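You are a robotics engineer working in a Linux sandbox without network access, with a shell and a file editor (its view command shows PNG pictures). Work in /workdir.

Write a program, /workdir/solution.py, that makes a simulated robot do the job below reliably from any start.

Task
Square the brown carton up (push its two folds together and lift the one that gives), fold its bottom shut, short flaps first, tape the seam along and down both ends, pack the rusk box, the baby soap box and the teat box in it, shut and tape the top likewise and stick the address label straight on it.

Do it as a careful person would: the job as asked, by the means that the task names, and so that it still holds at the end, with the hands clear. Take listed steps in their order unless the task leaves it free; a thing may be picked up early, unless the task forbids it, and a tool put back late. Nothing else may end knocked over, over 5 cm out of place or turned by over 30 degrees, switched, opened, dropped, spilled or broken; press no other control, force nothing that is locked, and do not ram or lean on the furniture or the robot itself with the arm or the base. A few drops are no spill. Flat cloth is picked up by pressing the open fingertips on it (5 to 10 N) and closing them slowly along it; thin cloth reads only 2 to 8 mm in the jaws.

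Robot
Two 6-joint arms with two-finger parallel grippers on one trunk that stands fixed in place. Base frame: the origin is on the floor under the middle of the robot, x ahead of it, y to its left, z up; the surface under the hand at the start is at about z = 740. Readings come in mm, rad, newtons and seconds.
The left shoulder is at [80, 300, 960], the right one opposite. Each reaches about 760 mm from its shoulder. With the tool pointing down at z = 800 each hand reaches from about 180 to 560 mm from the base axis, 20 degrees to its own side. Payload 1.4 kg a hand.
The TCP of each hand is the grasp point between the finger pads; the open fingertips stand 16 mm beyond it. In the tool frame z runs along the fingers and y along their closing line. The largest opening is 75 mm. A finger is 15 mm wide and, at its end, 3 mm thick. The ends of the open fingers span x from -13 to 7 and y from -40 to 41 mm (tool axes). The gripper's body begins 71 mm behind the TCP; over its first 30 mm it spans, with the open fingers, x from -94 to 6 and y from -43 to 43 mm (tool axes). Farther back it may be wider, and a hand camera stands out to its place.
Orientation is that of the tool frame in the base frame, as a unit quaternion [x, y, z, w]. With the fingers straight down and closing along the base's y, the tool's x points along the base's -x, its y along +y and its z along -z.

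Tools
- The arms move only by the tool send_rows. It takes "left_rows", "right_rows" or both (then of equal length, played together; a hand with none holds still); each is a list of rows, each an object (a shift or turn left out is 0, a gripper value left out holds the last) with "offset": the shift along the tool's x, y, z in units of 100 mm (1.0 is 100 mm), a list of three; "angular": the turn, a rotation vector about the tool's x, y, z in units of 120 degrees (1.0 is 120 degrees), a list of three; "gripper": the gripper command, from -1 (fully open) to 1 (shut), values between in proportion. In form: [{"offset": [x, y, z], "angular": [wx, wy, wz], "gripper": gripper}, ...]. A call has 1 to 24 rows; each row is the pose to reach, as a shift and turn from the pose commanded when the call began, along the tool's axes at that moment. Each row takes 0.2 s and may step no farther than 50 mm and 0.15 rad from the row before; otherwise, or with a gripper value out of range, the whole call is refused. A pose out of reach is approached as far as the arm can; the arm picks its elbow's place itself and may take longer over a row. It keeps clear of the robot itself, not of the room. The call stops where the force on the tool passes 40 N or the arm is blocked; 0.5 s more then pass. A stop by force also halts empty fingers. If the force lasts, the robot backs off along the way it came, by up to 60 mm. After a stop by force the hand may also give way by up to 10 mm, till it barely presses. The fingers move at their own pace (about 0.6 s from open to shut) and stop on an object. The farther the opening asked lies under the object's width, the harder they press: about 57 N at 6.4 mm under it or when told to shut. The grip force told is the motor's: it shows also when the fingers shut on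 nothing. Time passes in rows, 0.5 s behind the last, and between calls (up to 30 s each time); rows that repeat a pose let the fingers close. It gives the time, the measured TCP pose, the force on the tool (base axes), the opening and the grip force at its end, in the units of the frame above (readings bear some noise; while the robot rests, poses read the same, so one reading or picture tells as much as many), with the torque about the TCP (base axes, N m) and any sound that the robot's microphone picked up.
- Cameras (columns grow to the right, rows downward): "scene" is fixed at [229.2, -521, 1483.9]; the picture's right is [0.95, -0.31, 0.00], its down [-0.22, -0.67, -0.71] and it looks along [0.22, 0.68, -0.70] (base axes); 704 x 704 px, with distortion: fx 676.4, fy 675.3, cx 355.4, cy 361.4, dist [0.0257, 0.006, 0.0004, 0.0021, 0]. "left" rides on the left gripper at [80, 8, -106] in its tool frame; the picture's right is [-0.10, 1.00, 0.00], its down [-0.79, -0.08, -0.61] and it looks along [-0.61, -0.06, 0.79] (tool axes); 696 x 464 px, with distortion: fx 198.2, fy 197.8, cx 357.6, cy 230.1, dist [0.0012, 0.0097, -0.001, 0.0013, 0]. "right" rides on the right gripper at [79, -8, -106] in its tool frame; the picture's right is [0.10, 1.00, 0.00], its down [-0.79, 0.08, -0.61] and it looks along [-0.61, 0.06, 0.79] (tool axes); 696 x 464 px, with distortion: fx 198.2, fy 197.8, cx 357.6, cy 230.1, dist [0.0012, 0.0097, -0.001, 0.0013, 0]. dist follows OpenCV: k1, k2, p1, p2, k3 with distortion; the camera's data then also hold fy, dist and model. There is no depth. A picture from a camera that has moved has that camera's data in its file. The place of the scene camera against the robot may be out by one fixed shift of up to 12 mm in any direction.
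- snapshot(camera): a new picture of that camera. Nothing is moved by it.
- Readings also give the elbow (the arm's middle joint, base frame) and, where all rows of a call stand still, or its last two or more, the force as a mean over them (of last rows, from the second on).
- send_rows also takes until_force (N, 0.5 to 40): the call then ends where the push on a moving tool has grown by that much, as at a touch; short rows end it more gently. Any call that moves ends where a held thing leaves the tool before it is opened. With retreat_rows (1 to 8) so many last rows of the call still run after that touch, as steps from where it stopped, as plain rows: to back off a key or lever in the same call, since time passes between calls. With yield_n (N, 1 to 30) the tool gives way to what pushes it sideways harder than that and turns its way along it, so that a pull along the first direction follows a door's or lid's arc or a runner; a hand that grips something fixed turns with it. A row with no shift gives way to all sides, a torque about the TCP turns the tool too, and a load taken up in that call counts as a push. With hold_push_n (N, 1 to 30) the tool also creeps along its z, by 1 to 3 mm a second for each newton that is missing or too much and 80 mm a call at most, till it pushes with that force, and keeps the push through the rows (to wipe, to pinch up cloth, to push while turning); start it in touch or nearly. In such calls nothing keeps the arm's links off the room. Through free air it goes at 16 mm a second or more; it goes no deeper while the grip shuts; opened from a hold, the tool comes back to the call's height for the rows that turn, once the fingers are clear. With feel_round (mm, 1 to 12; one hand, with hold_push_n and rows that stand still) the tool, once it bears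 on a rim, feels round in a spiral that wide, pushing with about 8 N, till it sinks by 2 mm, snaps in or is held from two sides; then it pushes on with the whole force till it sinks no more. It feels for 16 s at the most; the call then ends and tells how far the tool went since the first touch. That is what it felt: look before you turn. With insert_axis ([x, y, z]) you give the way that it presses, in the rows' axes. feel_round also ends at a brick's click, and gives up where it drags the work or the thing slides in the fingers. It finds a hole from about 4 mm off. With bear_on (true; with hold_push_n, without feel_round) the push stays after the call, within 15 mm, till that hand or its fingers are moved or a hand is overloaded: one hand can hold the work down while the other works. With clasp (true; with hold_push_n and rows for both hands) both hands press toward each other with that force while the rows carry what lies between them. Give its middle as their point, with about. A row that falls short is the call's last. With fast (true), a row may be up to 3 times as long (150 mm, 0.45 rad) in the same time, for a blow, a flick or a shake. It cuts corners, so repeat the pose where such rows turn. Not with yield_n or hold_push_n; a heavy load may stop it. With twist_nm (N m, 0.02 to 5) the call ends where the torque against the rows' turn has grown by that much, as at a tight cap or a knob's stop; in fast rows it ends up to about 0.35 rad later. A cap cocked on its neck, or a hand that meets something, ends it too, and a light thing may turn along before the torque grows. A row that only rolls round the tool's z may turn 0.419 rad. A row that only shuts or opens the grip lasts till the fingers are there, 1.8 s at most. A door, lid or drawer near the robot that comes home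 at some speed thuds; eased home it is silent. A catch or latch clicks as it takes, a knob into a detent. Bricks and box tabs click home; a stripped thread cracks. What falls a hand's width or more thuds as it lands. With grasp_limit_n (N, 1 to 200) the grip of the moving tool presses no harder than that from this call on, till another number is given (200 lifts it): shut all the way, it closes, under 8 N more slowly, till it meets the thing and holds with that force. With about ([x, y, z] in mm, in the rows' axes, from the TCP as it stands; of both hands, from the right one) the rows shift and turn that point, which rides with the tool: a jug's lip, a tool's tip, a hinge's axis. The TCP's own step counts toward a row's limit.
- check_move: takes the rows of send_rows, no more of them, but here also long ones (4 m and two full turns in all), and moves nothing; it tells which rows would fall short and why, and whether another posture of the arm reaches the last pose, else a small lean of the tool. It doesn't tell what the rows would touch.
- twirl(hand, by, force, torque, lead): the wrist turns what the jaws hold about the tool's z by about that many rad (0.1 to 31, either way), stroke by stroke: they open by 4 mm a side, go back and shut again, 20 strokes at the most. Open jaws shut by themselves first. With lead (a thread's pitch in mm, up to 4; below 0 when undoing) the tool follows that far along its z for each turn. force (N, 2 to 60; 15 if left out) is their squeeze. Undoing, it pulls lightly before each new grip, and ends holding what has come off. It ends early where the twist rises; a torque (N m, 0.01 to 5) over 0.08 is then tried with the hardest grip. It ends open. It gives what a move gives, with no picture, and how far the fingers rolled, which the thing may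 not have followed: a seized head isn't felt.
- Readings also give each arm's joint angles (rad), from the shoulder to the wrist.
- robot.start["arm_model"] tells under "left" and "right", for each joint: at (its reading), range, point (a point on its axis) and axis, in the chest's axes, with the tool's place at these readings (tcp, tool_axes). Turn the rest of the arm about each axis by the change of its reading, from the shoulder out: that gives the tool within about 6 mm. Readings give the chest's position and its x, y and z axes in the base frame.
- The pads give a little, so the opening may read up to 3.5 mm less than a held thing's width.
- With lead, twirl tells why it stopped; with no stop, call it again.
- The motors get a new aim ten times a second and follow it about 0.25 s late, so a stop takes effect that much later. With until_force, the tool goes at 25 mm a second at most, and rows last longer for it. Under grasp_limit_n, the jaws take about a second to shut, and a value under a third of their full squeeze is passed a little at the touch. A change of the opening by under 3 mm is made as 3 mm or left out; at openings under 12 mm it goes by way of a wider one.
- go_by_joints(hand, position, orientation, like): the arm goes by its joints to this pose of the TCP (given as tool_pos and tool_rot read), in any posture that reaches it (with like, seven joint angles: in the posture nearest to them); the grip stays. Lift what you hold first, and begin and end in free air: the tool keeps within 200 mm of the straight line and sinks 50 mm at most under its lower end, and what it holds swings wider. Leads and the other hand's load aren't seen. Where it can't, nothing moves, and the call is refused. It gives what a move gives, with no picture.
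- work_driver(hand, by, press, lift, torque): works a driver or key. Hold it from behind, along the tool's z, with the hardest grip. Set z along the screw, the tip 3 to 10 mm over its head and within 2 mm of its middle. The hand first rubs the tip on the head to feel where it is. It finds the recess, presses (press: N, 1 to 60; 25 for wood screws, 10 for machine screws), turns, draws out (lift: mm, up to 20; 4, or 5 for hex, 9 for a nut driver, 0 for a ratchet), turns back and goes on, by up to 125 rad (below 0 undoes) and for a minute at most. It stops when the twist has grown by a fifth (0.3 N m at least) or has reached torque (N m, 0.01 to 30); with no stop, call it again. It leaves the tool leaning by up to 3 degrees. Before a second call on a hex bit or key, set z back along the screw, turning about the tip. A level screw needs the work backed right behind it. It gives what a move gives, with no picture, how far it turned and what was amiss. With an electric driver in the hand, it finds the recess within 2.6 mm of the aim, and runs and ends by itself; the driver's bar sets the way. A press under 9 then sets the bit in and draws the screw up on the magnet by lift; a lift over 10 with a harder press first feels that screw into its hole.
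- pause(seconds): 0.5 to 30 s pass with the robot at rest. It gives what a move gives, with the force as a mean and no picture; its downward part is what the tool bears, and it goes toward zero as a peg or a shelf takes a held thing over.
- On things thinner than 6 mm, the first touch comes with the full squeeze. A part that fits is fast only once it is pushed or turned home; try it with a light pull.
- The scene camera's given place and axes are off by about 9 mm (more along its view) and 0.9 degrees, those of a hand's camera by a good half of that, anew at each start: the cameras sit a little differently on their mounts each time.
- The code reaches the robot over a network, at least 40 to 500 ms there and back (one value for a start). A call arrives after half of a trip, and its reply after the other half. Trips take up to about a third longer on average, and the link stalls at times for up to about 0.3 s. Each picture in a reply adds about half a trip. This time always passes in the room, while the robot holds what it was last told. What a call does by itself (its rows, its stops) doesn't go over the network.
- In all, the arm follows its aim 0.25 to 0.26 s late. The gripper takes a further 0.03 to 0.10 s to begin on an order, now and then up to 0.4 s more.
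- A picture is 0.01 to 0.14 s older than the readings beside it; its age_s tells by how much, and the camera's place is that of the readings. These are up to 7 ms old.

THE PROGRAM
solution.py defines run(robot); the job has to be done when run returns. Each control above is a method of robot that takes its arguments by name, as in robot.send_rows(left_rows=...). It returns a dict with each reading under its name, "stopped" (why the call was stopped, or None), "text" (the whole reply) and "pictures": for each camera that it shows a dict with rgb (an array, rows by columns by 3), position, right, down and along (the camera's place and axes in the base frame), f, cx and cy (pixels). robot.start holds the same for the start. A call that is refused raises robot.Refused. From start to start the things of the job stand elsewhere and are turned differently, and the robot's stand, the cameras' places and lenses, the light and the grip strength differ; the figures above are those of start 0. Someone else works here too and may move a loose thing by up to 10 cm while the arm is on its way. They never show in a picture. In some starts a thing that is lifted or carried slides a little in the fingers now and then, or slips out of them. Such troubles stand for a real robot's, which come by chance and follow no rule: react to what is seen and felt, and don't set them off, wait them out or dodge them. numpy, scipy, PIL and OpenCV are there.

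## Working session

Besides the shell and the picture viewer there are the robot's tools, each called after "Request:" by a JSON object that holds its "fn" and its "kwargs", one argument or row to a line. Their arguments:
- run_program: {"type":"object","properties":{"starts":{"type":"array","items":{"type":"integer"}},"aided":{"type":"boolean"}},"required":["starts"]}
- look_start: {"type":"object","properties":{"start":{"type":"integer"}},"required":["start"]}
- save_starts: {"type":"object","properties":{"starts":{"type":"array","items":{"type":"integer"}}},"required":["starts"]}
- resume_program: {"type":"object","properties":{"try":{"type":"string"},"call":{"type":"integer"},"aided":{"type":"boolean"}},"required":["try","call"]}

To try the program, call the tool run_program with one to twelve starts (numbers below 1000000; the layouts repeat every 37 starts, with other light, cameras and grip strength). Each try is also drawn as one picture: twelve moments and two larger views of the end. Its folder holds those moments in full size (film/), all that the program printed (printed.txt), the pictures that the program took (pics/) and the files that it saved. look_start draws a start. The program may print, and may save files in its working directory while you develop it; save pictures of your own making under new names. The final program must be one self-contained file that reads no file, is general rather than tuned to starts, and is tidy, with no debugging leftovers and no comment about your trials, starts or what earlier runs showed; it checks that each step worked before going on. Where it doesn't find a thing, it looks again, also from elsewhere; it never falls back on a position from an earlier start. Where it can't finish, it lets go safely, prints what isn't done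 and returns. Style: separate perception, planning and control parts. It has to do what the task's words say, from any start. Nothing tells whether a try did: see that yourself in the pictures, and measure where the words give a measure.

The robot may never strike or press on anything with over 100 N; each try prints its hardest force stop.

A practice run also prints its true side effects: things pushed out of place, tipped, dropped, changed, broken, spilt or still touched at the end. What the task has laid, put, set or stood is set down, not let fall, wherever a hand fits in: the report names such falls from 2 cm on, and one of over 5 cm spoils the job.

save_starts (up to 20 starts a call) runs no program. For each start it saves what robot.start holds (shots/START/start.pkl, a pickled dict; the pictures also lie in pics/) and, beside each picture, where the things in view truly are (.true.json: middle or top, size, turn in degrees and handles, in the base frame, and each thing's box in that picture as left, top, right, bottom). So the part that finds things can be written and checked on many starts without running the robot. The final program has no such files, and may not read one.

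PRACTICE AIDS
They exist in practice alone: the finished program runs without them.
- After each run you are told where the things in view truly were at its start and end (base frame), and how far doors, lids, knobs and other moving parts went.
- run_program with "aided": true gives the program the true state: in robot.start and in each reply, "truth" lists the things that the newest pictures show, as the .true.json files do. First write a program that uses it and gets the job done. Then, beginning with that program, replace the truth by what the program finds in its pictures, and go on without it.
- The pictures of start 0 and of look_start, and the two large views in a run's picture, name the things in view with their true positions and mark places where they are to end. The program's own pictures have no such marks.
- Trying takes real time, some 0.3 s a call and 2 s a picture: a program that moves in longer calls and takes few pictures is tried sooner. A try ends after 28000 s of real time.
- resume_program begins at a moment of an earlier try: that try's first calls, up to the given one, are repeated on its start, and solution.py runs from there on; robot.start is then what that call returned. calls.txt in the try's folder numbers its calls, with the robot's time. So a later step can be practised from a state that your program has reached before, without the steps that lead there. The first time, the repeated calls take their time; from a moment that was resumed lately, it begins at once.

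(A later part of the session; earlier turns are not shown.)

```bash
cd /workdir; ls src dev; wc -l src/* dev/*.py dev/*.sh trial.py; cat trial.py; cat src/a_geometry.py src/b_arm.py
```

```text
dev:
__pycache__
bot.py
build.sh
dry.py
dry2.py
harness.py
kin.py
lab.py
last.sh
lib.py
mont.py
steps.py
sub.py
vis.py
world.py

src:
a_geometry.py
b_arm.py
c_room.py
d_control.py
f_poses.py
g_job.py
  116 src/a_geometry.py
  101 src/b_arm.py
  119 src/c_room.py
  114 src/d_control.py
  128 src/f_poses.py
  176 src/g_job.py
  184 dev/bot.py
   41 dev/dry.py
   18 dev/dry2.py
  107 dev/harness.py
   72 dev/kin.py
    8 dev/lab.py
    8 dev/lib.py
   16 dev/mont.py
   75 dev/steps.py
   17 dev/sub.py
   29 dev/vis.py
   49 dev/world.py
    4 dev/build.sh
    4 dev/last.sh
   14 trial.py
 1400 total
def look(job, hand, eye, at, name, roll=0):
    """puts a hand camera at eye looking at 'at'"""
    best = None
    for r in range(0, 360, 15):
        d = unit(np.subtract(at, eye)); K = pose(eye, rot(d, r) @ frame(d, Z)); T = K @ inv(pose((80, 0, -106), frame((-.61, 0, .79), X)))
        m = leeway(hand, T); c = job.arms.clearance(hand)(joints(hand, T)).min()
        if c > 20 and (best is None or m > best[0]): best = m, T
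    job.arms.travel(hand, best[1]); shot(job, hand, name)
def trial(robot):
    job = begin(robot, '056_start6', 158); arms = job.arms; C = job.room.carton.pose
    job.tape_seam(); mark(job, 'taped')
    job.lay_gun_down(); mark(job, 'laid')
    look(job, LEFT, app(C, (-210, 0, 150)), app(C, (-60, 0, 30)), 'near'); arms.travel(LEFT, pose((300, 350, 1000), down(0)))
    look(job, RIGHT, app(C, (190, -70, 130)), app(C, (80, 0, 30)), 'far'); mark(job, 'looked')
"""Sets up, packs, tapes and labels a carton with two arms.

The parts, in order: geometry, arm model, room model and path planning,
control, perception, the steps of the job.  Lengths are in mm, forces in N
and angles in degrees, but joint angles in rad.  Poses are 4 x 4 matrices.
"""
import cv2
import numpy as np
from scipy.spatial.distance import cdist
from scipy.spatial.transform import Rotation


class Trouble(Exception):
    """A step could not be done or did not have its effect."""


# ---------------------------------------------------------------- geometry

X, Y, Z = np.eye(3)
FINGERTIP = np.array([0.0, 0.0, 16.0])


def unit(v):
    v = np.asarray(v, float)
    return v / np.linalg.norm(v, axis=-1, keepdims=True)


def sind(deg):
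    return np.sin(np.radians(deg))


def cosd(deg):
    return np.cos(np.radians(deg))


def wrap(deg, period=360):
    return (deg + period / 2) % period - period / 2


def heading(v):
    return np.degrees(np.arctan2(v[1], v[0]))


def toward(deg):
    return np.array([cosd(deg), sind(deg), 0.0])


def rot(axis, deg):
    return Rotation.from_rotvec(unit(axis) * np.radians(deg)).as_matrix()


def rotvec(R):
    return Rotation.from_matrix(R).as_rotvec()


def frame(z, x):
    """The rotation with this z axis and its x axis as near to x as can be."""
    z = unit(z)
    x = unit(np.asarray(x, float) - np.dot(x, z) * z)
    return np.column_stack([x, np.cross(z, x), z])


def pose(p, R=np.eye(3)):
    T = np.eye(4)
    T[:3, :3], T[:3, 3] = R, p
    return T


def inv(T):
    return pose(-T[:3, :3].T @ T[:3, 3], T[:3, :3].T)


def app(T, p):
    return np.asarray(p, float) @ T[:3, :3].T + T[:3, 3]


def moved(T, shift):
    return pose(shift) @ T


def raised(T, height):
    return moved(T, Z * height)


def backed(T, length):
    return T @ pose(-Z * length)


def between(A, B, f):
    turn = Rotation.from_rotvec(rotvec(A[:3, :3].T @ B[:3, :3]) * f).as_matrix()
    return pose(A[:3, 3] + f * (B[:3, 3] - A[:3, 3]), A[:3, :3] @ turn)


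def gap(A, B):
    """How far two poses lie apart, in mm and rad."""
    return np.linalg.norm(A[:3, 3] - B[:3, 3]), np.linalg.norm(rotvec(A[:3, :3].T @ B[:3, :3]))


def put(point, R, at=FINGERTIP):
    """The tool pose with rotation R that brings the tool's point 'at' to 'point'."""
    return pose(np.asarray(point, float) - R @ np.asarray(at, float), R)


def tip_of(T):
    return app(T, FINGERTIP)


def down(yaw=0.0):
    """Fingers straight down, the hand camera on the side opposite to yaw."""
    return frame(-Z, -toward(yaw))


def aimed(tilt, yaw, roll=0.0):
    """Fingers tilted from straight down toward yaw, then rolled about themselves."""
    z = -Z * cosd(tilt) + toward(yaw) * sind(tilt)
    return rot(z, roll) @ frame(z, -toward(yaw) * cosd(tilt) - Z * sind(tilt))
# --------------------------------------------------------------- arm model

HANDS = LEFT, RIGHT = "left", "right"
SIDE = {LEFT: 1, RIGHT: -1}
OTHER = {LEFT: RIGHT, RIGHT: LEFT}
UPPER_ARM, FOREARM, WRIST, HAND, HAND_OFFSET, SHOULDER_OFFSET = 264.0, 252.2, 74.0, 166.3, 44.0, 20.0
ELBOW_BEND = 0.2404
JOINT_LOW = np.array([-2.583, -1.536, ELBOW_BEND, -1.536, 0.035, -2.059])
JOINT_HIGH = np.array([3.019, 2.059, 3.054, 1.536, 3.107, 2.059])
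JOINT_STIFFNESS = np.array([300, 300, 300, 14, 14.5, 12.0])     # N m per rad


def arm_base(hand):
    return np.array([60.0, 300.0 * SIDE[hand], 960.0])


def joints(hand, T):
    """Joint angles for a tool pose; beyond the reach the elbow reads under its limit."""
    side, x, z = SIDE[hand], T[:3, 0], T[:3, 2]
    wrist = T[:3, 3] - HAND * z - HAND_OFFSET * x - arm_base(hand)
    azimuth = np.arctan2(wrist[1], wrist[0])
    out = np.array([np.cos(azimuth), np.sin(azimuth), 0.0])
    across = np.array([-out[1], out[0], 0.0])
    pitch = (np.arctan2(z @ out, z[2]) + 1.07) % (2 * np.pi) - 1.07
    link = np.sin(pitch) * out + np.cos(pitch) * Z
    span = wrist - WRIST * link - SHOULDER_OFFSET * out
    length = np.linalg.norm(span)
    elbow = np.arccos(np.clip((length ** 2 - UPPER_ARM ** 2 - FOREARM ** 2) / (2 * UPPER_ARM * FOREARM), -1, 1))
    shoulder = np.arctan2(span @ out, span[2]) - np.arctan2(FOREARM * np.sin(elbow), UPPER_ARM + FOREARM * np.cos(elbow))
    elbow += ELBOW_BEND - max(0.0, length - UPPER_ARM - FOREARM) / 100
    x0 = np.cross(across, link)
    roll = np.arctan2(x @ np.cross(z, x0), x @ x0)
    return np.array([-side * azimuth, shoulder, elbow, pitch - shoulder - elbow,
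                     np.pi / 2 + side * np.arcsin(np.clip(z @ across, -1, 1)), -side * roll])


def chain(hand, q):
    """Tool poses, joint axes and points on these axes for rows of joint angles."""
    q, side = np.asarray(q, float)[..., None], SIDE[hand]
    azimuth, yaw, roll = -side * q[..., 0, :], side * (q[..., 4, :] - np.pi / 2), -side * q[..., 5, :]
    out = np.cos(azimuth) * X + np.sin(azimuth) * Y
    across = np.cos(azimuth) * Y - np.sin(azimuth) * X
    upper, fore, link = (np.sin(a) * out + np.cos(a) * Z for a in (
        q[..., 1, :], q[..., 1, :] + q[..., 2, :] - ELBOW_BEND, q[..., 1:4, :].sum(-2)))
    base = arm_base(hand) + 0 * out
    shoulder = base + SHOULDER_OFFSET * out
    elbow = shoulder + UPPER_ARM * upper
    wrist = elbow + FOREARM * fore
    hub = wrist + WRIST * link
    z = np.cos(yaw) * link + np.sin(yaw) * across
    x0 = np.cross(across, link)
    x = np.cos(roll) * x0 + np.sin(roll) * np.cross(z, x0)
    T = np.zeros(out.shape[:-1] + (4, 4))
    T[..., :3, :] = np.stack([x, np.cross(z, x), z, hub + HAND * z + HAND_OFFSET * x], -1)
    T[..., 3, 3] = 1
    axes = np.stack([0 * out - side * Z, across, across, across, -side * x0, -side * z], -2)
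    return T, axes, np.stack([base, shoulder, elbow, wrist, hub, hub], -2)


def tool_pose(hand, q):
    return chain(hand, q)[0]


def leeway(hand, T):
    """The least room (rad) that a joint has left in this pose; below 0 it is out of reach."""
    q = joints(hand, T)
    return min((q - JOINT_LOW).min(), (JOINT_HIGH - q).min())


def jacobian(hand, q, point):
    """Metres that a point of the tool moves for each rad of each joint (6 x 3)."""
    _, axes, points = chain(hand, q)
    return np.cross(axes, np.asarray(point, float) - points) / 1000


def wind_up(hand, q, loads):
    """How far the joints' aims must lie beyond q for the tool to exert loads [(force, point)]."""
    return sum((jacobian(hand, q, p) @ np.asarray(f, float) for f, p in loads), np.zeros(6)) / JOINT_STIFFNESS


def hand_balls(opening):
    """The hand as rows of x, y, z and radius in the tool frame."""
    balls = []
    for z, thick, x0 in ((15, 1.5, -8), (5, 3.5, -13), (-10, 6.5, -20), (-25, 12, -33), (-40, 18, -52), (-55, 24, -78)):
        for x in np.linspace(x0, 7, 2 if z > -20 else 4):
            balls += [(x, side * (opening / 2 + y), z, 0) for side in (-1, 1) for y in (0, thick)]
    balls += [(x, y, z, 0) for z in (-71, -101) for x in np.linspace(-94, 6, 5) for y in np.linspace(-50, 50, 5)]
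    balls += [(-44, 0, z, 35) for z in (-120, -145, -170)] + [(x, 0, x / 6 - 125, 6) for x in (10, 35, 60)]
    return np.array(balls + [(-95, 0, -166, 33), (84, 0, -112, 20)], float)


def arm_balls(hand, q, tool_balls):
    """Centres (rows of q x balls x 3) and radii of the balls that cover a hand and its arm."""
    T, _, points = chain(hand, np.atleast_2d(q))
    centres = [tool_balls[:, :3] @ T[:, :3, :3].transpose(0, 2, 1) + T[:, None, :3, 3]]
    radii = [tool_balls[:, 3]]
    for joint, radius, parts in ((1, 45, np.linspace(0.4, 1, 5)), (2, 40, np.linspace(0, 1, 8)), (3, 40, np.linspace(0, 1, 3))):
        a, b = points[:, None, joint], points[:, None, joint + 1]
        centres.append(a + (b - a) * parts[:, None])
        radii.append(np.full(len(parts), radius))
    return np.concatenate(centres, 1), np.concatenate(radii)
```

```bash
cd /workdir; cat src/c_room.py src/d_control.py
```

```text
# -------------------------------------------- room model and path planning

TABLE = 740.0
HALF_LENGTH, HALF_WIDTH, HALF_HEIGHT, CARD, FLAP = 110.0, 75.0, 50.5, 3.5, 76.0
SIDES = {"near short": -X, "far short": X, "near long": -Y, "far long": Y}


def block(T, size):
    return T, np.asarray(size, float) / 2


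def flap_frame(C, side, deg, end=1):
    """A flap's frame: x along its hinge, y to its free edge, z out of its outer face."""
    n = SIDES[side]
    half, inset = (HALF_LENGTH, CARD) if n[0] else (HALF_WIDTH, 0)
    y, z = end * Z * cosd(deg) - n * sind(deg), n * cosd(deg) + end * Z * sind(deg)
    return C @ pose(n * (half + CARD / 2) + Z * end * (HALF_HEIGHT - inset), frame(z, np.cross(y, z)))


class Carton:
    """The erected carton: x along its length, z out of the end that is being worked on."""

    def __init__(self, T, other_end_open):
        self.pose = T
        self.skew = 0.0         # how far the short walls are turned clockwise from square
        self.flaps = dict.fromkeys(SIDES, 0.0)
        self.other_end_open = other_end_open

    def squared_about(self, side):
        """The pose of a square carton that shares this short wall."""
        wall = SIDES[side] * (HALF_LENGTH + CARD / 2)
        return self.pose @ pose(wall, rot(Z, -self.skew)) @ pose(-wall)

    def blocks(self):
        below = FLAP if self.other_end_open else CARD
        size = 2 * np.array([HALF_LENGTH + CARD, HALF_WIDTH + CARD, HALF_HEIGHT]) + Z * below
        parts = {"carton": block(self.pose @ pose(-Z * below / 2), size)}
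        for side, deg in self.flaps.items():
            width = 2 * (HALF_WIDTH if SIDES[side][0] else HALF_LENGTH)
            parts[side] = block(flap_frame(self.pose, side, deg) @ pose(Y * FLAP / 2), (width, FLAP, CARD))
        return parts


class Room:
    """What stands in the arms' way, as blocks (pose, half size) by name."""

    def __init__(self):
        self.things = {"table": block(pose((500, 0, TABLE - 50)), (2000, 2000, 100)),
                       "stand": block(pose((0, 0, 820)), (260, 800, 160))}
        self.carton = None

    def blocks(self):
        return {**self.things, **(self.carton.blocks() if self.carton else {})}


class Clearance:
    """Distances of one arm, with what it holds, from each block and from the other arm."""

    def __init__(self, hand, tool_balls, blocks, other_arm):
        self.hand, self.tool_balls, self.other_arm = hand, tool_balls, other_arm
        self.names = [*blocks, "other arm"]
        frames = np.array([inv(T) for T, _ in blocks.values()], np.float32)
        self.axes = frames[:, :3, :3].reshape(-1, 3).T
        self.origins = frames[:, :3, 3].ravel()
        self.halves = np.array([half for _, half in blocks.values()], np.float32).ravel()

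    def __call__(self, q):
        centres, radii = arm_balls(self.hand, q, self.tool_balls)
        flat = centres.reshape(-1, 3)
        beyond = np.abs(flat.astype(np.float32) @ self.axes + self.origins) - self.halves
        a, b, c = beyond[:, 0::3], beyond[:, 1::3], beyond[:, 2::3]
        inside = np.minimum(np.maximum(np.maximum(a, b), c), 0)
        to_blocks = np.sqrt(np.maximum(a, 0) ** 2 + np.maximum(b, 0) ** 2 + np.maximum(c, 0) ** 2) + inside
        to_arm = (cdist(flat, self.other_arm[0][0]) - self.other_arm[1]).min(1) - 10
        return (np.c_[to_blocks, to_arm].reshape(len(centres), len(radii), -1) - radii[:, None]).min(1)


JOINT_WEIGHT = np.array([450, 450, 380, 240, 180, 110.0])       # mm of motion per rad


def plan_path(clearance, start, goal, keep=22.0, tries=500):
    """Joint waypoints from start to goal that keep 'keep' mm from everything, less near the ends."""
    ends = np.array([start, goal])
    at_ends = clearance(ends) - 1.5

    def length(a, b):
        return np.linalg.norm((a - b) * JOINT_WEIGHT, axis=-1)

    def free(a, b):
        line = np.linspace(a, b, int(length(a, b) / 18) + 2)
        need = np.minimum(keep, (at_ends[:, None] + 0.12 * length(line, ends[:, None])[..., None]).min(0))
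        return all((clearance(line[i::4]) >= need[i::4]).all() for i in range(min(4, len(line))))

    if free(start, goal):
        return [start, goal]
    random = np.random.default_rng(0)
    trees = [[[start]], [[goal]]]
    for i in range(tries):
        grown, met = trees[i % 2], trees[1 - i % 2]
        aim = start + (goal - start) * random.random() + random.normal(size=6) * (60 + i / 2) / JOINT_WEIGHT
        aim = np.clip(aim, JOINT_LOW + 0.12, JOINT_HIGH - 0.08)
        branch = min(grown, key=lambda path: length(path[-1], aim))
        step = branch[-1] + (aim - branch[-1]) * min(1, random.uniform(40, 200) / length(branch[-1], aim))
        if not free(branch[-1], step):
            continue
        grown.append(branch + [step])
        nearest = min(met, key=lambda path: length(path[-1], step))
        if free(step, nearest[-1]):
            path = grown[-1] + nearest[::-1]
            return shortened(path[::-1] if i % 2 else path, free)
    raise Trouble(f"no free way for the {clearance.hand} arm")


def shortened(path, free):
    kept, i = [path[0]], 0
    while i < len(path) - 1:
        i = next(j for j in range(len(path) - 1, i, -1) if j == i + 1 or free(path[i], path[j]))
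        kept.append(path[i])
    return kept
# ----------------------------------------------------------------- control

MOST_WIND_UP = np.array([6, 6, 5, 2.2, 2.2, 1.0]) / JOINT_STIFFNESS


class Arms:
    """Moves both arms by poses in the base frame and keeps their readings."""

    def __init__(self, robot, room):
        self.robot, self.room = robot, room
        self.read, self.opening, self.force, self.heard = {}, {}, {}, []
        self.take(robot.start)
        self.aim = dict(self.read)
        self.bias = {hand: np.zeros(6) for hand in HANDS}
        self.load = {hand: np.zeros((0, 4)) for hand in HANDS}

    def take(self, reply):
        for hand in HANDS:
            if hand + "_tool_pos" in reply:
                self.read[hand] = pose(reply[hand + "_tool_pos"], Rotation.from_quat(reply[hand + "_tool_rot"]).as_matrix())
                self.opening[hand] = reply[hand + "_width"]
                self.force[hand] = np.array(reply[hand + "_contact_force"])
        self.heard += [line for line in reply.get("text", "").split("\n") if line.startswith("heard")]
        return reply

    def rows(self, hand, path, opening):
        rows = []
        for T in path:
            step = inv(self.aim[hand]) @ T
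            rows.append({"offset": (step[:3, 3] / 100).tolist(), "angular": (rotvec(step[:3, :3]) / np.radians(120)).tolist()})
            if opening is not None:
                rows[-1]["gripper"] = float(np.clip(1 - opening / 37.5, -1, 1))
        return rows

    def play(self, paths, jaws=None, **options):
        """Sends each hand through its poses, one row each."""
        count = max(map(len, paths.values()))
        paths = {hand: list(path) + [path[-1]] * (count - len(path)) for hand, path in paths.items()}
        for hand, path in paths.items():
            if min(leeway(hand, T) for T in path) < 0:
                raise Trouble(f"out of the {hand} arm's reach")
        for i in range(0, count, 24):
            rows = {hand + "_rows": self.rows(hand, path[i:i + 24], (jaws or {}).get(hand)) for hand, path in paths.items()}
            reply = self.take(self.robot.send_rows(**rows, **options))
            for hand, path in paths.items():
                self.aim[hand] = self.read[hand] if reply["stopped"] else path[i:i + 24][-1]
            if reply["stopped"]:
                raise Trouble(reply["stopped"])

    def lines(self, goals, step=25, turn=0.12, jaws=None, **options):
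        """Straight moves of one hand or both through their lists of poses."""
        goals = {hand: [self.aim[hand]] + (way if isinstance(way, list) else [way]) for hand, way in goals.items()}
        paths = {hand: [] for hand in goals}
        for i in range(1, max(map(len, goals.values()))):
            legs = {hand: (way[min(i, len(way)) - 1], way[min(i, len(way) - 1)]) for hand, way in goals.items()}
            count = 1 + int(max(max(np.divide(gap(*leg), (step, turn))) for leg in legs.values()))
            for hand, leg in legs.items():
                paths[hand] += [between(*leg, (k + 1) / count) for k in range(count)]
        self.play(paths, jaws, **options)

    def line(self, hand, way, jaws=None, **options):
        self.lines({hand: way}, jaws={hand: jaws}, **options)

    def grip(self, hand, opening, **options):
        self.play({hand: [self.aim[hand]]}, {hand: opening}, **options)

    def clearance(self, hand, opening=0, ignore=()):
        other = OTHER[hand]
        balls = {h: np.vstack([hand_balls(max(self.opening[h], opening * (h == hand))), self.load[h]]) for h in HANDS}
        blocks = {name: b for name, b in self.room.blocks().items() if name not in ignore}
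        return Clearance(hand, balls[hand], blocks, arm_balls(other, joints(other, self.read[other]), balls[other]))

    def travel(self, hand, T, jaws=None, step=40, turn=0.14):
        """Takes a hand to a pose through free air, round whatever is in the way."""
        if leeway(hand, T) < 0:
            raise Trouble(f"out of the {hand} arm's reach")
        if max(np.divide(gap(self.aim[hand], T), (1, 0.01))) < 1:
            return
        way = plan_path(self.clearance(hand, jaws or 0), joints(hand, self.aim[hand]), joints(hand, T))
        path = []
        for a, b in zip(way, way[1:]):
            probe = tool_pose(hand, np.linspace(a, b, 11))
            count = 1 + int(10 * max(max(np.divide(gap(A, B), (step, turn))) for A, B in zip(probe, probe[1:])))
            path += [*tool_pose(hand, np.linspace(a, b, count + 1)), tool_pose(hand, b)][1:]
        self.bias[hand] = np.zeros(6)
        self.play({hand: path[:-1]}, {hand: jaws})

    def leaning(self, hand, T, loads=()):
        """The aim that puts the soft arm at T while it exerts the loads."""
        q = joints(hand, T)
        if leeway(hand, T) < 0:
            raise Trouble(f"out of the {hand} arm's reach")
        return tool_pose(hand, q + np.clip(wind_up(hand, q, loads) + self.bias[hand], -MOST_WIND_UP, MOST_WIND_UP))

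    def servo(self, hand, T, loads=(), along=None, within=4.0, tries=2, step=6, turn=0.06):
        """Moves to T under the expected loads and makes up for what the joints give way; tells the miss."""
        for _ in range(tries):
            self.lines({hand: self.leaning(hand, T, loads), **(along or {})}, step, turn)
            error = joints(hand, T) - joints(hand, self.read[hand])
            self.bias[hand] = np.clip(self.bias[hand] + 0.7 * error, -MOST_WIND_UP, MOST_WIND_UP)
            miss = np.linalg.norm(tip_of(T) - tip_of(self.read[hand]))
            if miss < within:
                break
        return miss

    def push(self, hand):
        """The force that the fingertips exert, reckoned from how far the joints trail their aims."""
        q = joints(hand, self.read[hand])
        weight = 1 / np.array([1, 1, 1, 0.15, 0.15, 0.15])
        torque = (joints(hand, self.aim[hand]) - q) * JOINT_STIFFNESS
        return np.linalg.lstsq(jacobian(hand, q, tip_of(self.read[hand])) * weight[:, None], torque * weight, rcond=None)[0]

    def picture(self, camera):
        return self.take(self.robot.snapshot(camera=camera))["pictures"][camera]
```

```bash
cd /workdir; cat src/f_poses.py src/g_job.py
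```

```text
# ------------------------------------------- planning: where the hands go

WORK_SPOT, WORK_HEADING = (435.0, -45.0), 138.0
TOP = HALF_HEIGHT + CARD
END = HALF_LENGTH + CARD


def carton_pose(place, yaw, on_flaps):
    """The carton's frame when its near short wall faces yaw; it stands on open flaps or a shut end."""
    return pose((*place, TABLE + HALF_HEIGHT + (FLAP if on_flaps else 2 * CARD)), rot(Z, yaw - 180))


def facing(C):
    return heading(-C[:3, 0]) % 360


def flap_pinch(C, side, deg, slant, along, out, turn):
    """Jaws round a flap, the fingers in its plane and slanted toward its x."""
    z = X * sind(slant) - Y * cosd(slant)
    return flap_frame(C, side, deg) @ put((along, out, 0), frame(z, turn * np.cross(Z, z)))


def near_short_pinch(C, deg):
    return flap_pinch(C, "near short", deg, -20, 0, 52, 1)


def far_short_pinch(C, deg):
    return flap_pinch(C, "far short", deg, 28, -10, 52, -1)


def long_pinch(C, side, deg):
    """The left jaws on a long flap's near end, the fingers nearly along its hinge."""
    way = SIDES[side][1]
    return flap_pinch(C, side, deg, -64 * way, 93 * way, 60, way)


def flap_push(C, side, deg, lean, along):
    """Shut fingers on a flap: their slanted back on its free edge at first, then their tips on its face."""
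    n = C[:3, :3] @ SIDES[side]
    R = frame(n * sind(lean) - Z * cosd(lean), n)
    F = flap_frame(C, side, deg)
    if deg < 45 + lean:
        return put(app(F, (along, FLAP, CARD / 2)), R, (-21, 0, 3))
    return put(app(F, (along, PUSH_RADIUS, CARD / 2)), R, (np.interp(deg - lean, (80, 130), (-8, 6)), 0, 16))


PUSH_RADIUS, FORK, SPRUNG = 60.0, 36.0, 40.0


def near_short_push(C, deg):
    return flap_push(C, "near short", deg, np.interp(deg, (135, 165), (-26, -15)), 0)


def fork_push(C, side, deg, R, along):
    """Open jaws astride a flap, the outer finger's pad on its face."""
    outer = np.sign(R[:, 1] @ C[:3, :3] @ SIDES[side])
    return put(app(flap_frame(C, side, deg), (along, PUSH_RADIUS - 4, CARD / 2)), R, (0, outer * FORK / 2, 16))


def near_short_fork(C, deg):
    return fork_push(C, "near short", deg, near_short_pinch(C, np.interp(deg, (0, 60), (-10, -25)))[:3, :3], 0)


def far_short_fork(C, deg):
    return fork_push(C, "far short", deg, far_short_pinch(C, np.interp(deg, (10, 60), (10, 0)))[:3, :3], -10)


def flap_load(C, side, deg, T):
    """What the fingers exert to hold a flap at deg against its crease."""
    moment = (230 if "short" in side else 340) * np.interp(deg, (-10, 20, 90, 160), (0, 0.85, 1, 1.2))
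    return [(-flap_frame(C, side, max(deg, 30))[:3, 2] * moment / PUSH_RADIUS, tip_of(T))]


def far_long_press(C, deg, height=0):
    """The right fingertips on the far long flap, clear of the near one's swing."""
    return put(app(flap_frame(C, "far long", deg), (-65, 44, CARD / 2)) + Z * height, aimed(20 + height / 4, facing(C) - 150, 45))


def seam_hold(C, deg=90):
    """The left fingertips on both long flaps, near the end where the tape will finish; with the jaws' opening."""
    _, across, height = app(flap_frame(np.eye(4), "far long", deg), (0, 56, CARD / 2))
    return put(app(C, (-60, 0, height)), aimed(35, facing(C) - 180), (7, 0, 16)), min(2 * across, 75)


def side_hold(C, height=0):
    """Shut fingertips on the far long flap, out of the tape gun's way."""
    return put(app(C, (-80, 60, TOP + height)), aimed(55, -90, -45))


# The tape gun's frame: x toward its nose, z along the roller.
GUN_SIZE, GUN_WEIGHT, GUN_CENTRE = (307, 125, 58), 3.8, np.array([30.0, 0, 0])
ROLLER, ROLLER_RADIUS, TAPE_RUN = np.array([141.5, -50.5, 0]), 12.0, 180
GUN_CARRY_GRIP = pose((-72, -17, -7), down(0))
GUN_WORK_GRIP = pose((-34, -17, -7), down(180))
GUN_REST = pose((400, -440, TABLE + 29), rot(Z, -95))


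def gun_balls(grip):
    balls = [(x, -17, 0, 17) for x in np.linspace(-137, -20, 6)] + [(*ROLLER[:2], z, 12) for z in (-14, 0, 14)]
    for z in (-27, 27):
        balls += [(*(np.array([38, 11, z]) + 52 * toward(deg)), 0) for deg in range(0, 360, 30)]
        balls += [(38, 11, z, 0), (130, -25, z, 0), (90, -40, z, 0)]
    balls = np.array(balls + [(-40, -25, -27, 0), (-40, 15, -27, 0)], float)
    return np.c_[app(inv(grip), balls[:, :3]), balls[:, 3]]


def gun_at(C, roller, nose):
    """The gun with its roller's middle at this point of the carton; nose is its angle from straight down."""
    R = frame(-C[:3, 1], -Z * cosd(nose) - C[:3, 0] * sind(nose))
    return put(app(C, roller), R, ROLLER)


def seam_path(s):
    """The roller's middle (x, z), the surface's normal and the way ahead, s mm from the middle of the seam."""
    side, beyond = (-1 if s > 0 else 1), max(abs(s) - END, 0)
    turn = min(np.degrees(beyond / ROLLER_RADIUS), 90)
    normal = np.array([side * sind(turn), 0, cosd(turn)])
    edge = np.array([side * min(abs(s), END), 0, TOP - max(beyond - ROLLER_RADIUS * np.pi / 2, 0)])
    return edge + ROLLER_RADIUS * normal, normal, np.cross(normal, Y)


def seam_nose(s):
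    return np.interp(s, (-130, -95, -40, 40, 105, 125), (20, 8, 10, -20, -55, -60))


def seam_pressure(s):
    """Lighter round the edges, where the soft arm would jump."""
    return np.interp(abs(s), (95, 112, 132, 145), (7, 3, 3, 5.5))
# ---------------------------------------------------- the steps of the job

class Job:
    def __init__(self, robot):
        self.room = Room()
        self.arms = Arms(robot, self.room)
        self.eyes = Eyes(self.arms)

    def carry(self, goal):
        """Takes the standing carton by both short flaps, pulls it square and sets it down, keeping hold."""
        arms, carton = self.arms, self.room.carton
        self.pinch(LEFT, near_short_pinch(carton.squared_about("near short"), 0))
        self.pinch(RIGHT, far_short_pinch(carton.squared_about("far short"), 0))
        note(self, "pinched")
        way = [raised(between(carton.pose, goal, f), 8) for f in np.linspace(0, 1, 6)] + [goal]
        tilts = np.linspace(0, 10, len(way))
        arms.lines({LEFT: [near_short_pinch(C, -tilt) for C, tilt in zip(way, tilts)],
                    RIGHT: [far_short_pinch(C, tilt) for C, tilt in zip(way, tilts)]}, step=12, turn=0.07)
        carton.pose, carton.skew = goal, 0.0
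        note(self, "carried", "carried")

    def pinch(self, hand, T, opening=50):
        """Takes a flap between the jaws."""
        self.arms.travel(hand, backed(T, 50), jaws=opening)
        self.arms.line(hand, T, step=12)
        self.arms.grip(hand, 0)
        if not DRY and not -1 < self.arms.opening[hand] < 6:
            raise Trouble("the jaws did not get the flap")

    def push_flap(self, hand, side, push, angles, held_at):
        """One hand pushes a flap over while the other steadies the carton by its pinch."""
        arms, C, holder = self.arms, self.room.carton.pose, OTHER[hand]
        for deg in angles:
            given = (tip_of(arms.read[holder]) - tip_of(held_at)) * (1, 1, 0) * (not DRY)
            T = moved(push(C, deg), given)
            (force, _), = load = flap_load(C, side, deg, T)
            miss = arms.servo(hand, T, load, along={holder: arms.leaning(holder, held_at, [(-force * (1, 1, 0), tip_of(held_at))])})
            note(self, f"{side} {deg} miss {miss:.0f}", deg == angles[-1] and side.replace(" ", "_"))
            if miss > 15 and not DRY:
                raise Trouble(f"the {side} flap does not give")
        self.room.carton.flaps[side] = min(deg, 90)

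    def fold_short_flaps(self):
        """Begins with both short flaps in the jaws, and ends with the far one held down."""
        arms, C = self.arms, self.room.carton.pose
        arms.line(LEFT, near_short_fork(C, -5), jaws=FORK, step=5)
        self.push_flap(LEFT, "near short", near_short_fork, (16, 32, 48, 64, 80), far_short_pinch(C, 10))
        arms.bias[LEFT] *= 0
        arms.line(LEFT, near_short_push(C, 84), jaws=0, turn=0.12)
        self.push_flap(LEFT, "near short", near_short_push, (100, 130, 163), far_short_pinch(C, 10))
        arms.line(LEFT, [near_short_push(C, deg) for deg in (140, 115, 90, 60)], step=12, turn=0.1)
        self.pinch(LEFT, long_pinch(C, "far long", 0))
        note(self, "pinched")
        arms.line(RIGHT, far_short_fork(C, 8), jaws=FORK, step=5)
        self.push_flap(RIGHT, "far short", far_short_fork, (20, 36, 54, 72, 90), long_pinch(C, "far long", 0))

    def roll_long_flap(self, side, angles):
        """Turns the pinched flap about its hinge."""
        self.arms.line(LEFT, [long_pinch(self.room.carton.pose, side, deg) for deg in angles], turn=0.08)
        self.room.carton.flaps[side] = angles[-1]
        note(self, f"{side} {angles[-1]}")

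    def leave_long_flap(self, side):
        carton = self.room.carton
        self.arms.grip(LEFT, 14)
        self.arms.line(LEFT, backed(long_pinch(carton.pose, side, carton.flaps[side]), 40), step=12)
        note(self, "left it", side.replace(" ", "_"))

    def press(self, hand, T, force, **pace):
        self.arms.line(hand, self.arms.leaning(hand, T, [(-Z * force, tip_of(T))]), **{"step": 8, **pace})

    def fold_long_flaps(self):
        """Begins with the far long flap in the left jaws, and ends with both held down by the left fingertips."""
        arms, carton = self.arms, self.room.carton
        C = carton.pose
        arms.bias[LEFT] *= 0
        self.roll_long_flap("far long", (15, 30, 45, 58))
        T = far_short_fork(C, 90)
        arms.line(RIGHT, [raised(T, 12), moved(T, Z * 45 - C[:3, 1] * 15), moved(T, Z * 70 - C[:3, 1] * 20)], step=12)
        self.roll_long_flap("far long", (72,))
        arms.travel(RIGHT, far_long_press(C, 72, 30), jaws=0)
        self.press(RIGHT, far_long_press(C, 72), 6)
        note(self, "pressed")
        self.leave_long_flap("far long")
        self.press(RIGHT, far_long_press(C, 90), 10)
        carton.flaps["far long"] = 90
        self.pinch(LEFT, long_pinch(C, "near long", 0))
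        note(self, "pinched")
        self.roll_long_flap("near long", (15, 30))
        self.roll_long_flap("near long", (45, 60, 80))
        self.roll_long_flap("near long", (60, SPRUNG))
        self.leave_long_flap("near long")
        arms.line(RIGHT, [far_long_press(C, deg) for deg in (75, 60, 45)] + [far_long_press(C, 45, 45)], step=10)
        carton.flaps["far long"] = 45
        arms.travel(RIGHT, raised(GUN_REST @ GUN_WORK_GRIP, 150), jaws=50)
        arms.travel(LEFT, raised(seam_hold(C, SPRUNG)[0], 40), jaws=75)
        note(self, "above")
        self.eyes.find_carton(carton)
        for deg in (SPRUNG, 50, 62, 75, 90):
            T, opening = seam_hold(carton.pose, deg)
            self.press(LEFT, T, 13 * sind(deg) * (deg > SPRUNG), jaws=opening)
            note(self, f"landing {deg}")
        carton.flaps.update({"near long": 90, "far long": 90})
        note(self, "held", "held")

    def move_gun(self, start, goal):
        """Carries the tape gun by the end of its handle."""
        arms = self.arms
        start, end = start @ GUN_CARRY_GRIP, goal @ GUN_CARRY_GRIP
        arms.travel(RIGHT, raised(start, 70), jaws=50)
        arms.line(RIGHT, start, step=12)
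        arms.grip(RIGHT, 0)
        arms.line(RIGHT, [raised(start, 30), raised(end, 30)], step=15, turn=0.1)
        arms.line(RIGHT, end, step=5)
        arms.grip(RIGHT, 50)
        arms.line(RIGHT, raised(end, 80))
        self.room.things["gun"] = block(goal, GUN_SIZE)

    def take_gun(self):
        arms = self.arms
        arms.travel(RIGHT, raised(GUN_REST @ GUN_WORK_GRIP, 90), jaws=50)
        T = self.eyes.thing("blue tape gun", RIGHT, GUN_REST) @ GUN_WORK_GRIP
        arms.line(RIGHT, [raised(T, 40), T], step=12)
        arms.grip(RIGHT, 0)
        del self.room.things["gun"]
        arms.load[RIGHT] = gun_balls(GUN_WORK_GRIP)
        arms.line(RIGHT, raised(T, 120), step=15)

    def lay_gun_down(self):
        arms, T = self.arms, GUN_REST @ GUN_WORK_GRIP
        arms.travel(RIGHT, raised(T, 80))
        arms.line(RIGHT, [raised(T, 20), T], step=8)
        arms.grip(RIGHT, 50)
        arms.load[RIGHT] = np.zeros((0, 4))
        arms.line(RIGHT, raised(T, 80))
        self.room.things["gun"] = block(GUN_REST, GUN_SIZE)

    def gun_aim(self, roller, nose, force=np.zeros(3)):
        """The right hand's aim for a roller that exerts this force; both in the carton's frame."""
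        C = self.room.carton.pose
        G = gun_at(C, roller + self.gun_offset, nose)
        loads = [(Z * GUN_WEIGHT, app(G, GUN_CENTRE)), (C[:3, :3] @ force, app(G, ROLLER))]
        return self.arms.leaning(RIGHT, G @ GUN_WORK_GRIP, loads)

    def roll_tape(self, stops):
        """Rolls from stop to stop; each reading corrects the surface's place and the pull that the tape needs."""
        for start, stop in zip(stops, stops[1:]):
            aims = []
            for s in np.linspace(start, stop, 2 + int(abs(stop - start) / 12))[1:]:
                roller, normal, ahead = seam_path(s)
                aims.append(self.gun_aim(roller, seam_nose(s), self.pull * ahead - seam_pressure(s) * normal))
            self.arms.line(RIGHT, aims, step=7, turn=0.1)
            at = app(inv(self.room.carton.pose) @ self.arms.read[RIGHT] @ inv(GUN_WORK_GRIP), ROLLER)
            error = (at - roller - self.gun_offset) * (not DRY)
            self.pull = np.clip(self.pull - 0.12 * error @ ahead, -2, 3)
            if max(abs(normal)) > 0.99:
                self.gun_offset = np.clip(self.gun_offset + 0.7 * (error @ normal) * normal, -18, 18)
            gun_note(self, f"s{stop} e{error @ ahead:.0f},{error @ normal:.0f} p{self.pull:.1f}")

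    def tape_seam(self):
        arms, C = self.arms, self.room.carton.pose
        self.gun_offset, self.pull = Z * 8, 0.0
        first, last = seam_path(-TAPE_RUN)[0], seam_path(TAPE_RUN)[0]
        arms.travel(RIGHT, self.gun_aim(first + 30 * X, 20))
        arms.line(RIGHT, self.gun_aim(first + 10 * X, 20), step=7)
        self.roll_tape((-TAPE_RUN, -TAPE_RUN, -160, -140, -128, -118, -105, -80, -40))
        arms.line(LEFT, raised(seam_hold(C)[0], 50), step=10)
        arms.travel(LEFT, side_hold(C, 30), jaws=0)
        self.press(LEFT, side_hold(C), 12)
        note(self, "side")
        self.roll_tape((-40, 20, 70, 100, 114, 124, 134, 146, 162, TAPE_RUN))
        for nose in (-45, -30, -15):
            arms.line(RIGHT, self.gun_aim(last - 4 * X - 3 * Z, nose, -2 * Z), step=5, turn=0.06)
            gun_note(self, f"cut {nose}")
        arms.line(RIGHT, self.gun_aim(last - 40 * X + 10 * Z, -15), step=8)
        arms.line(LEFT, side_hold(C, 40), step=10)
```

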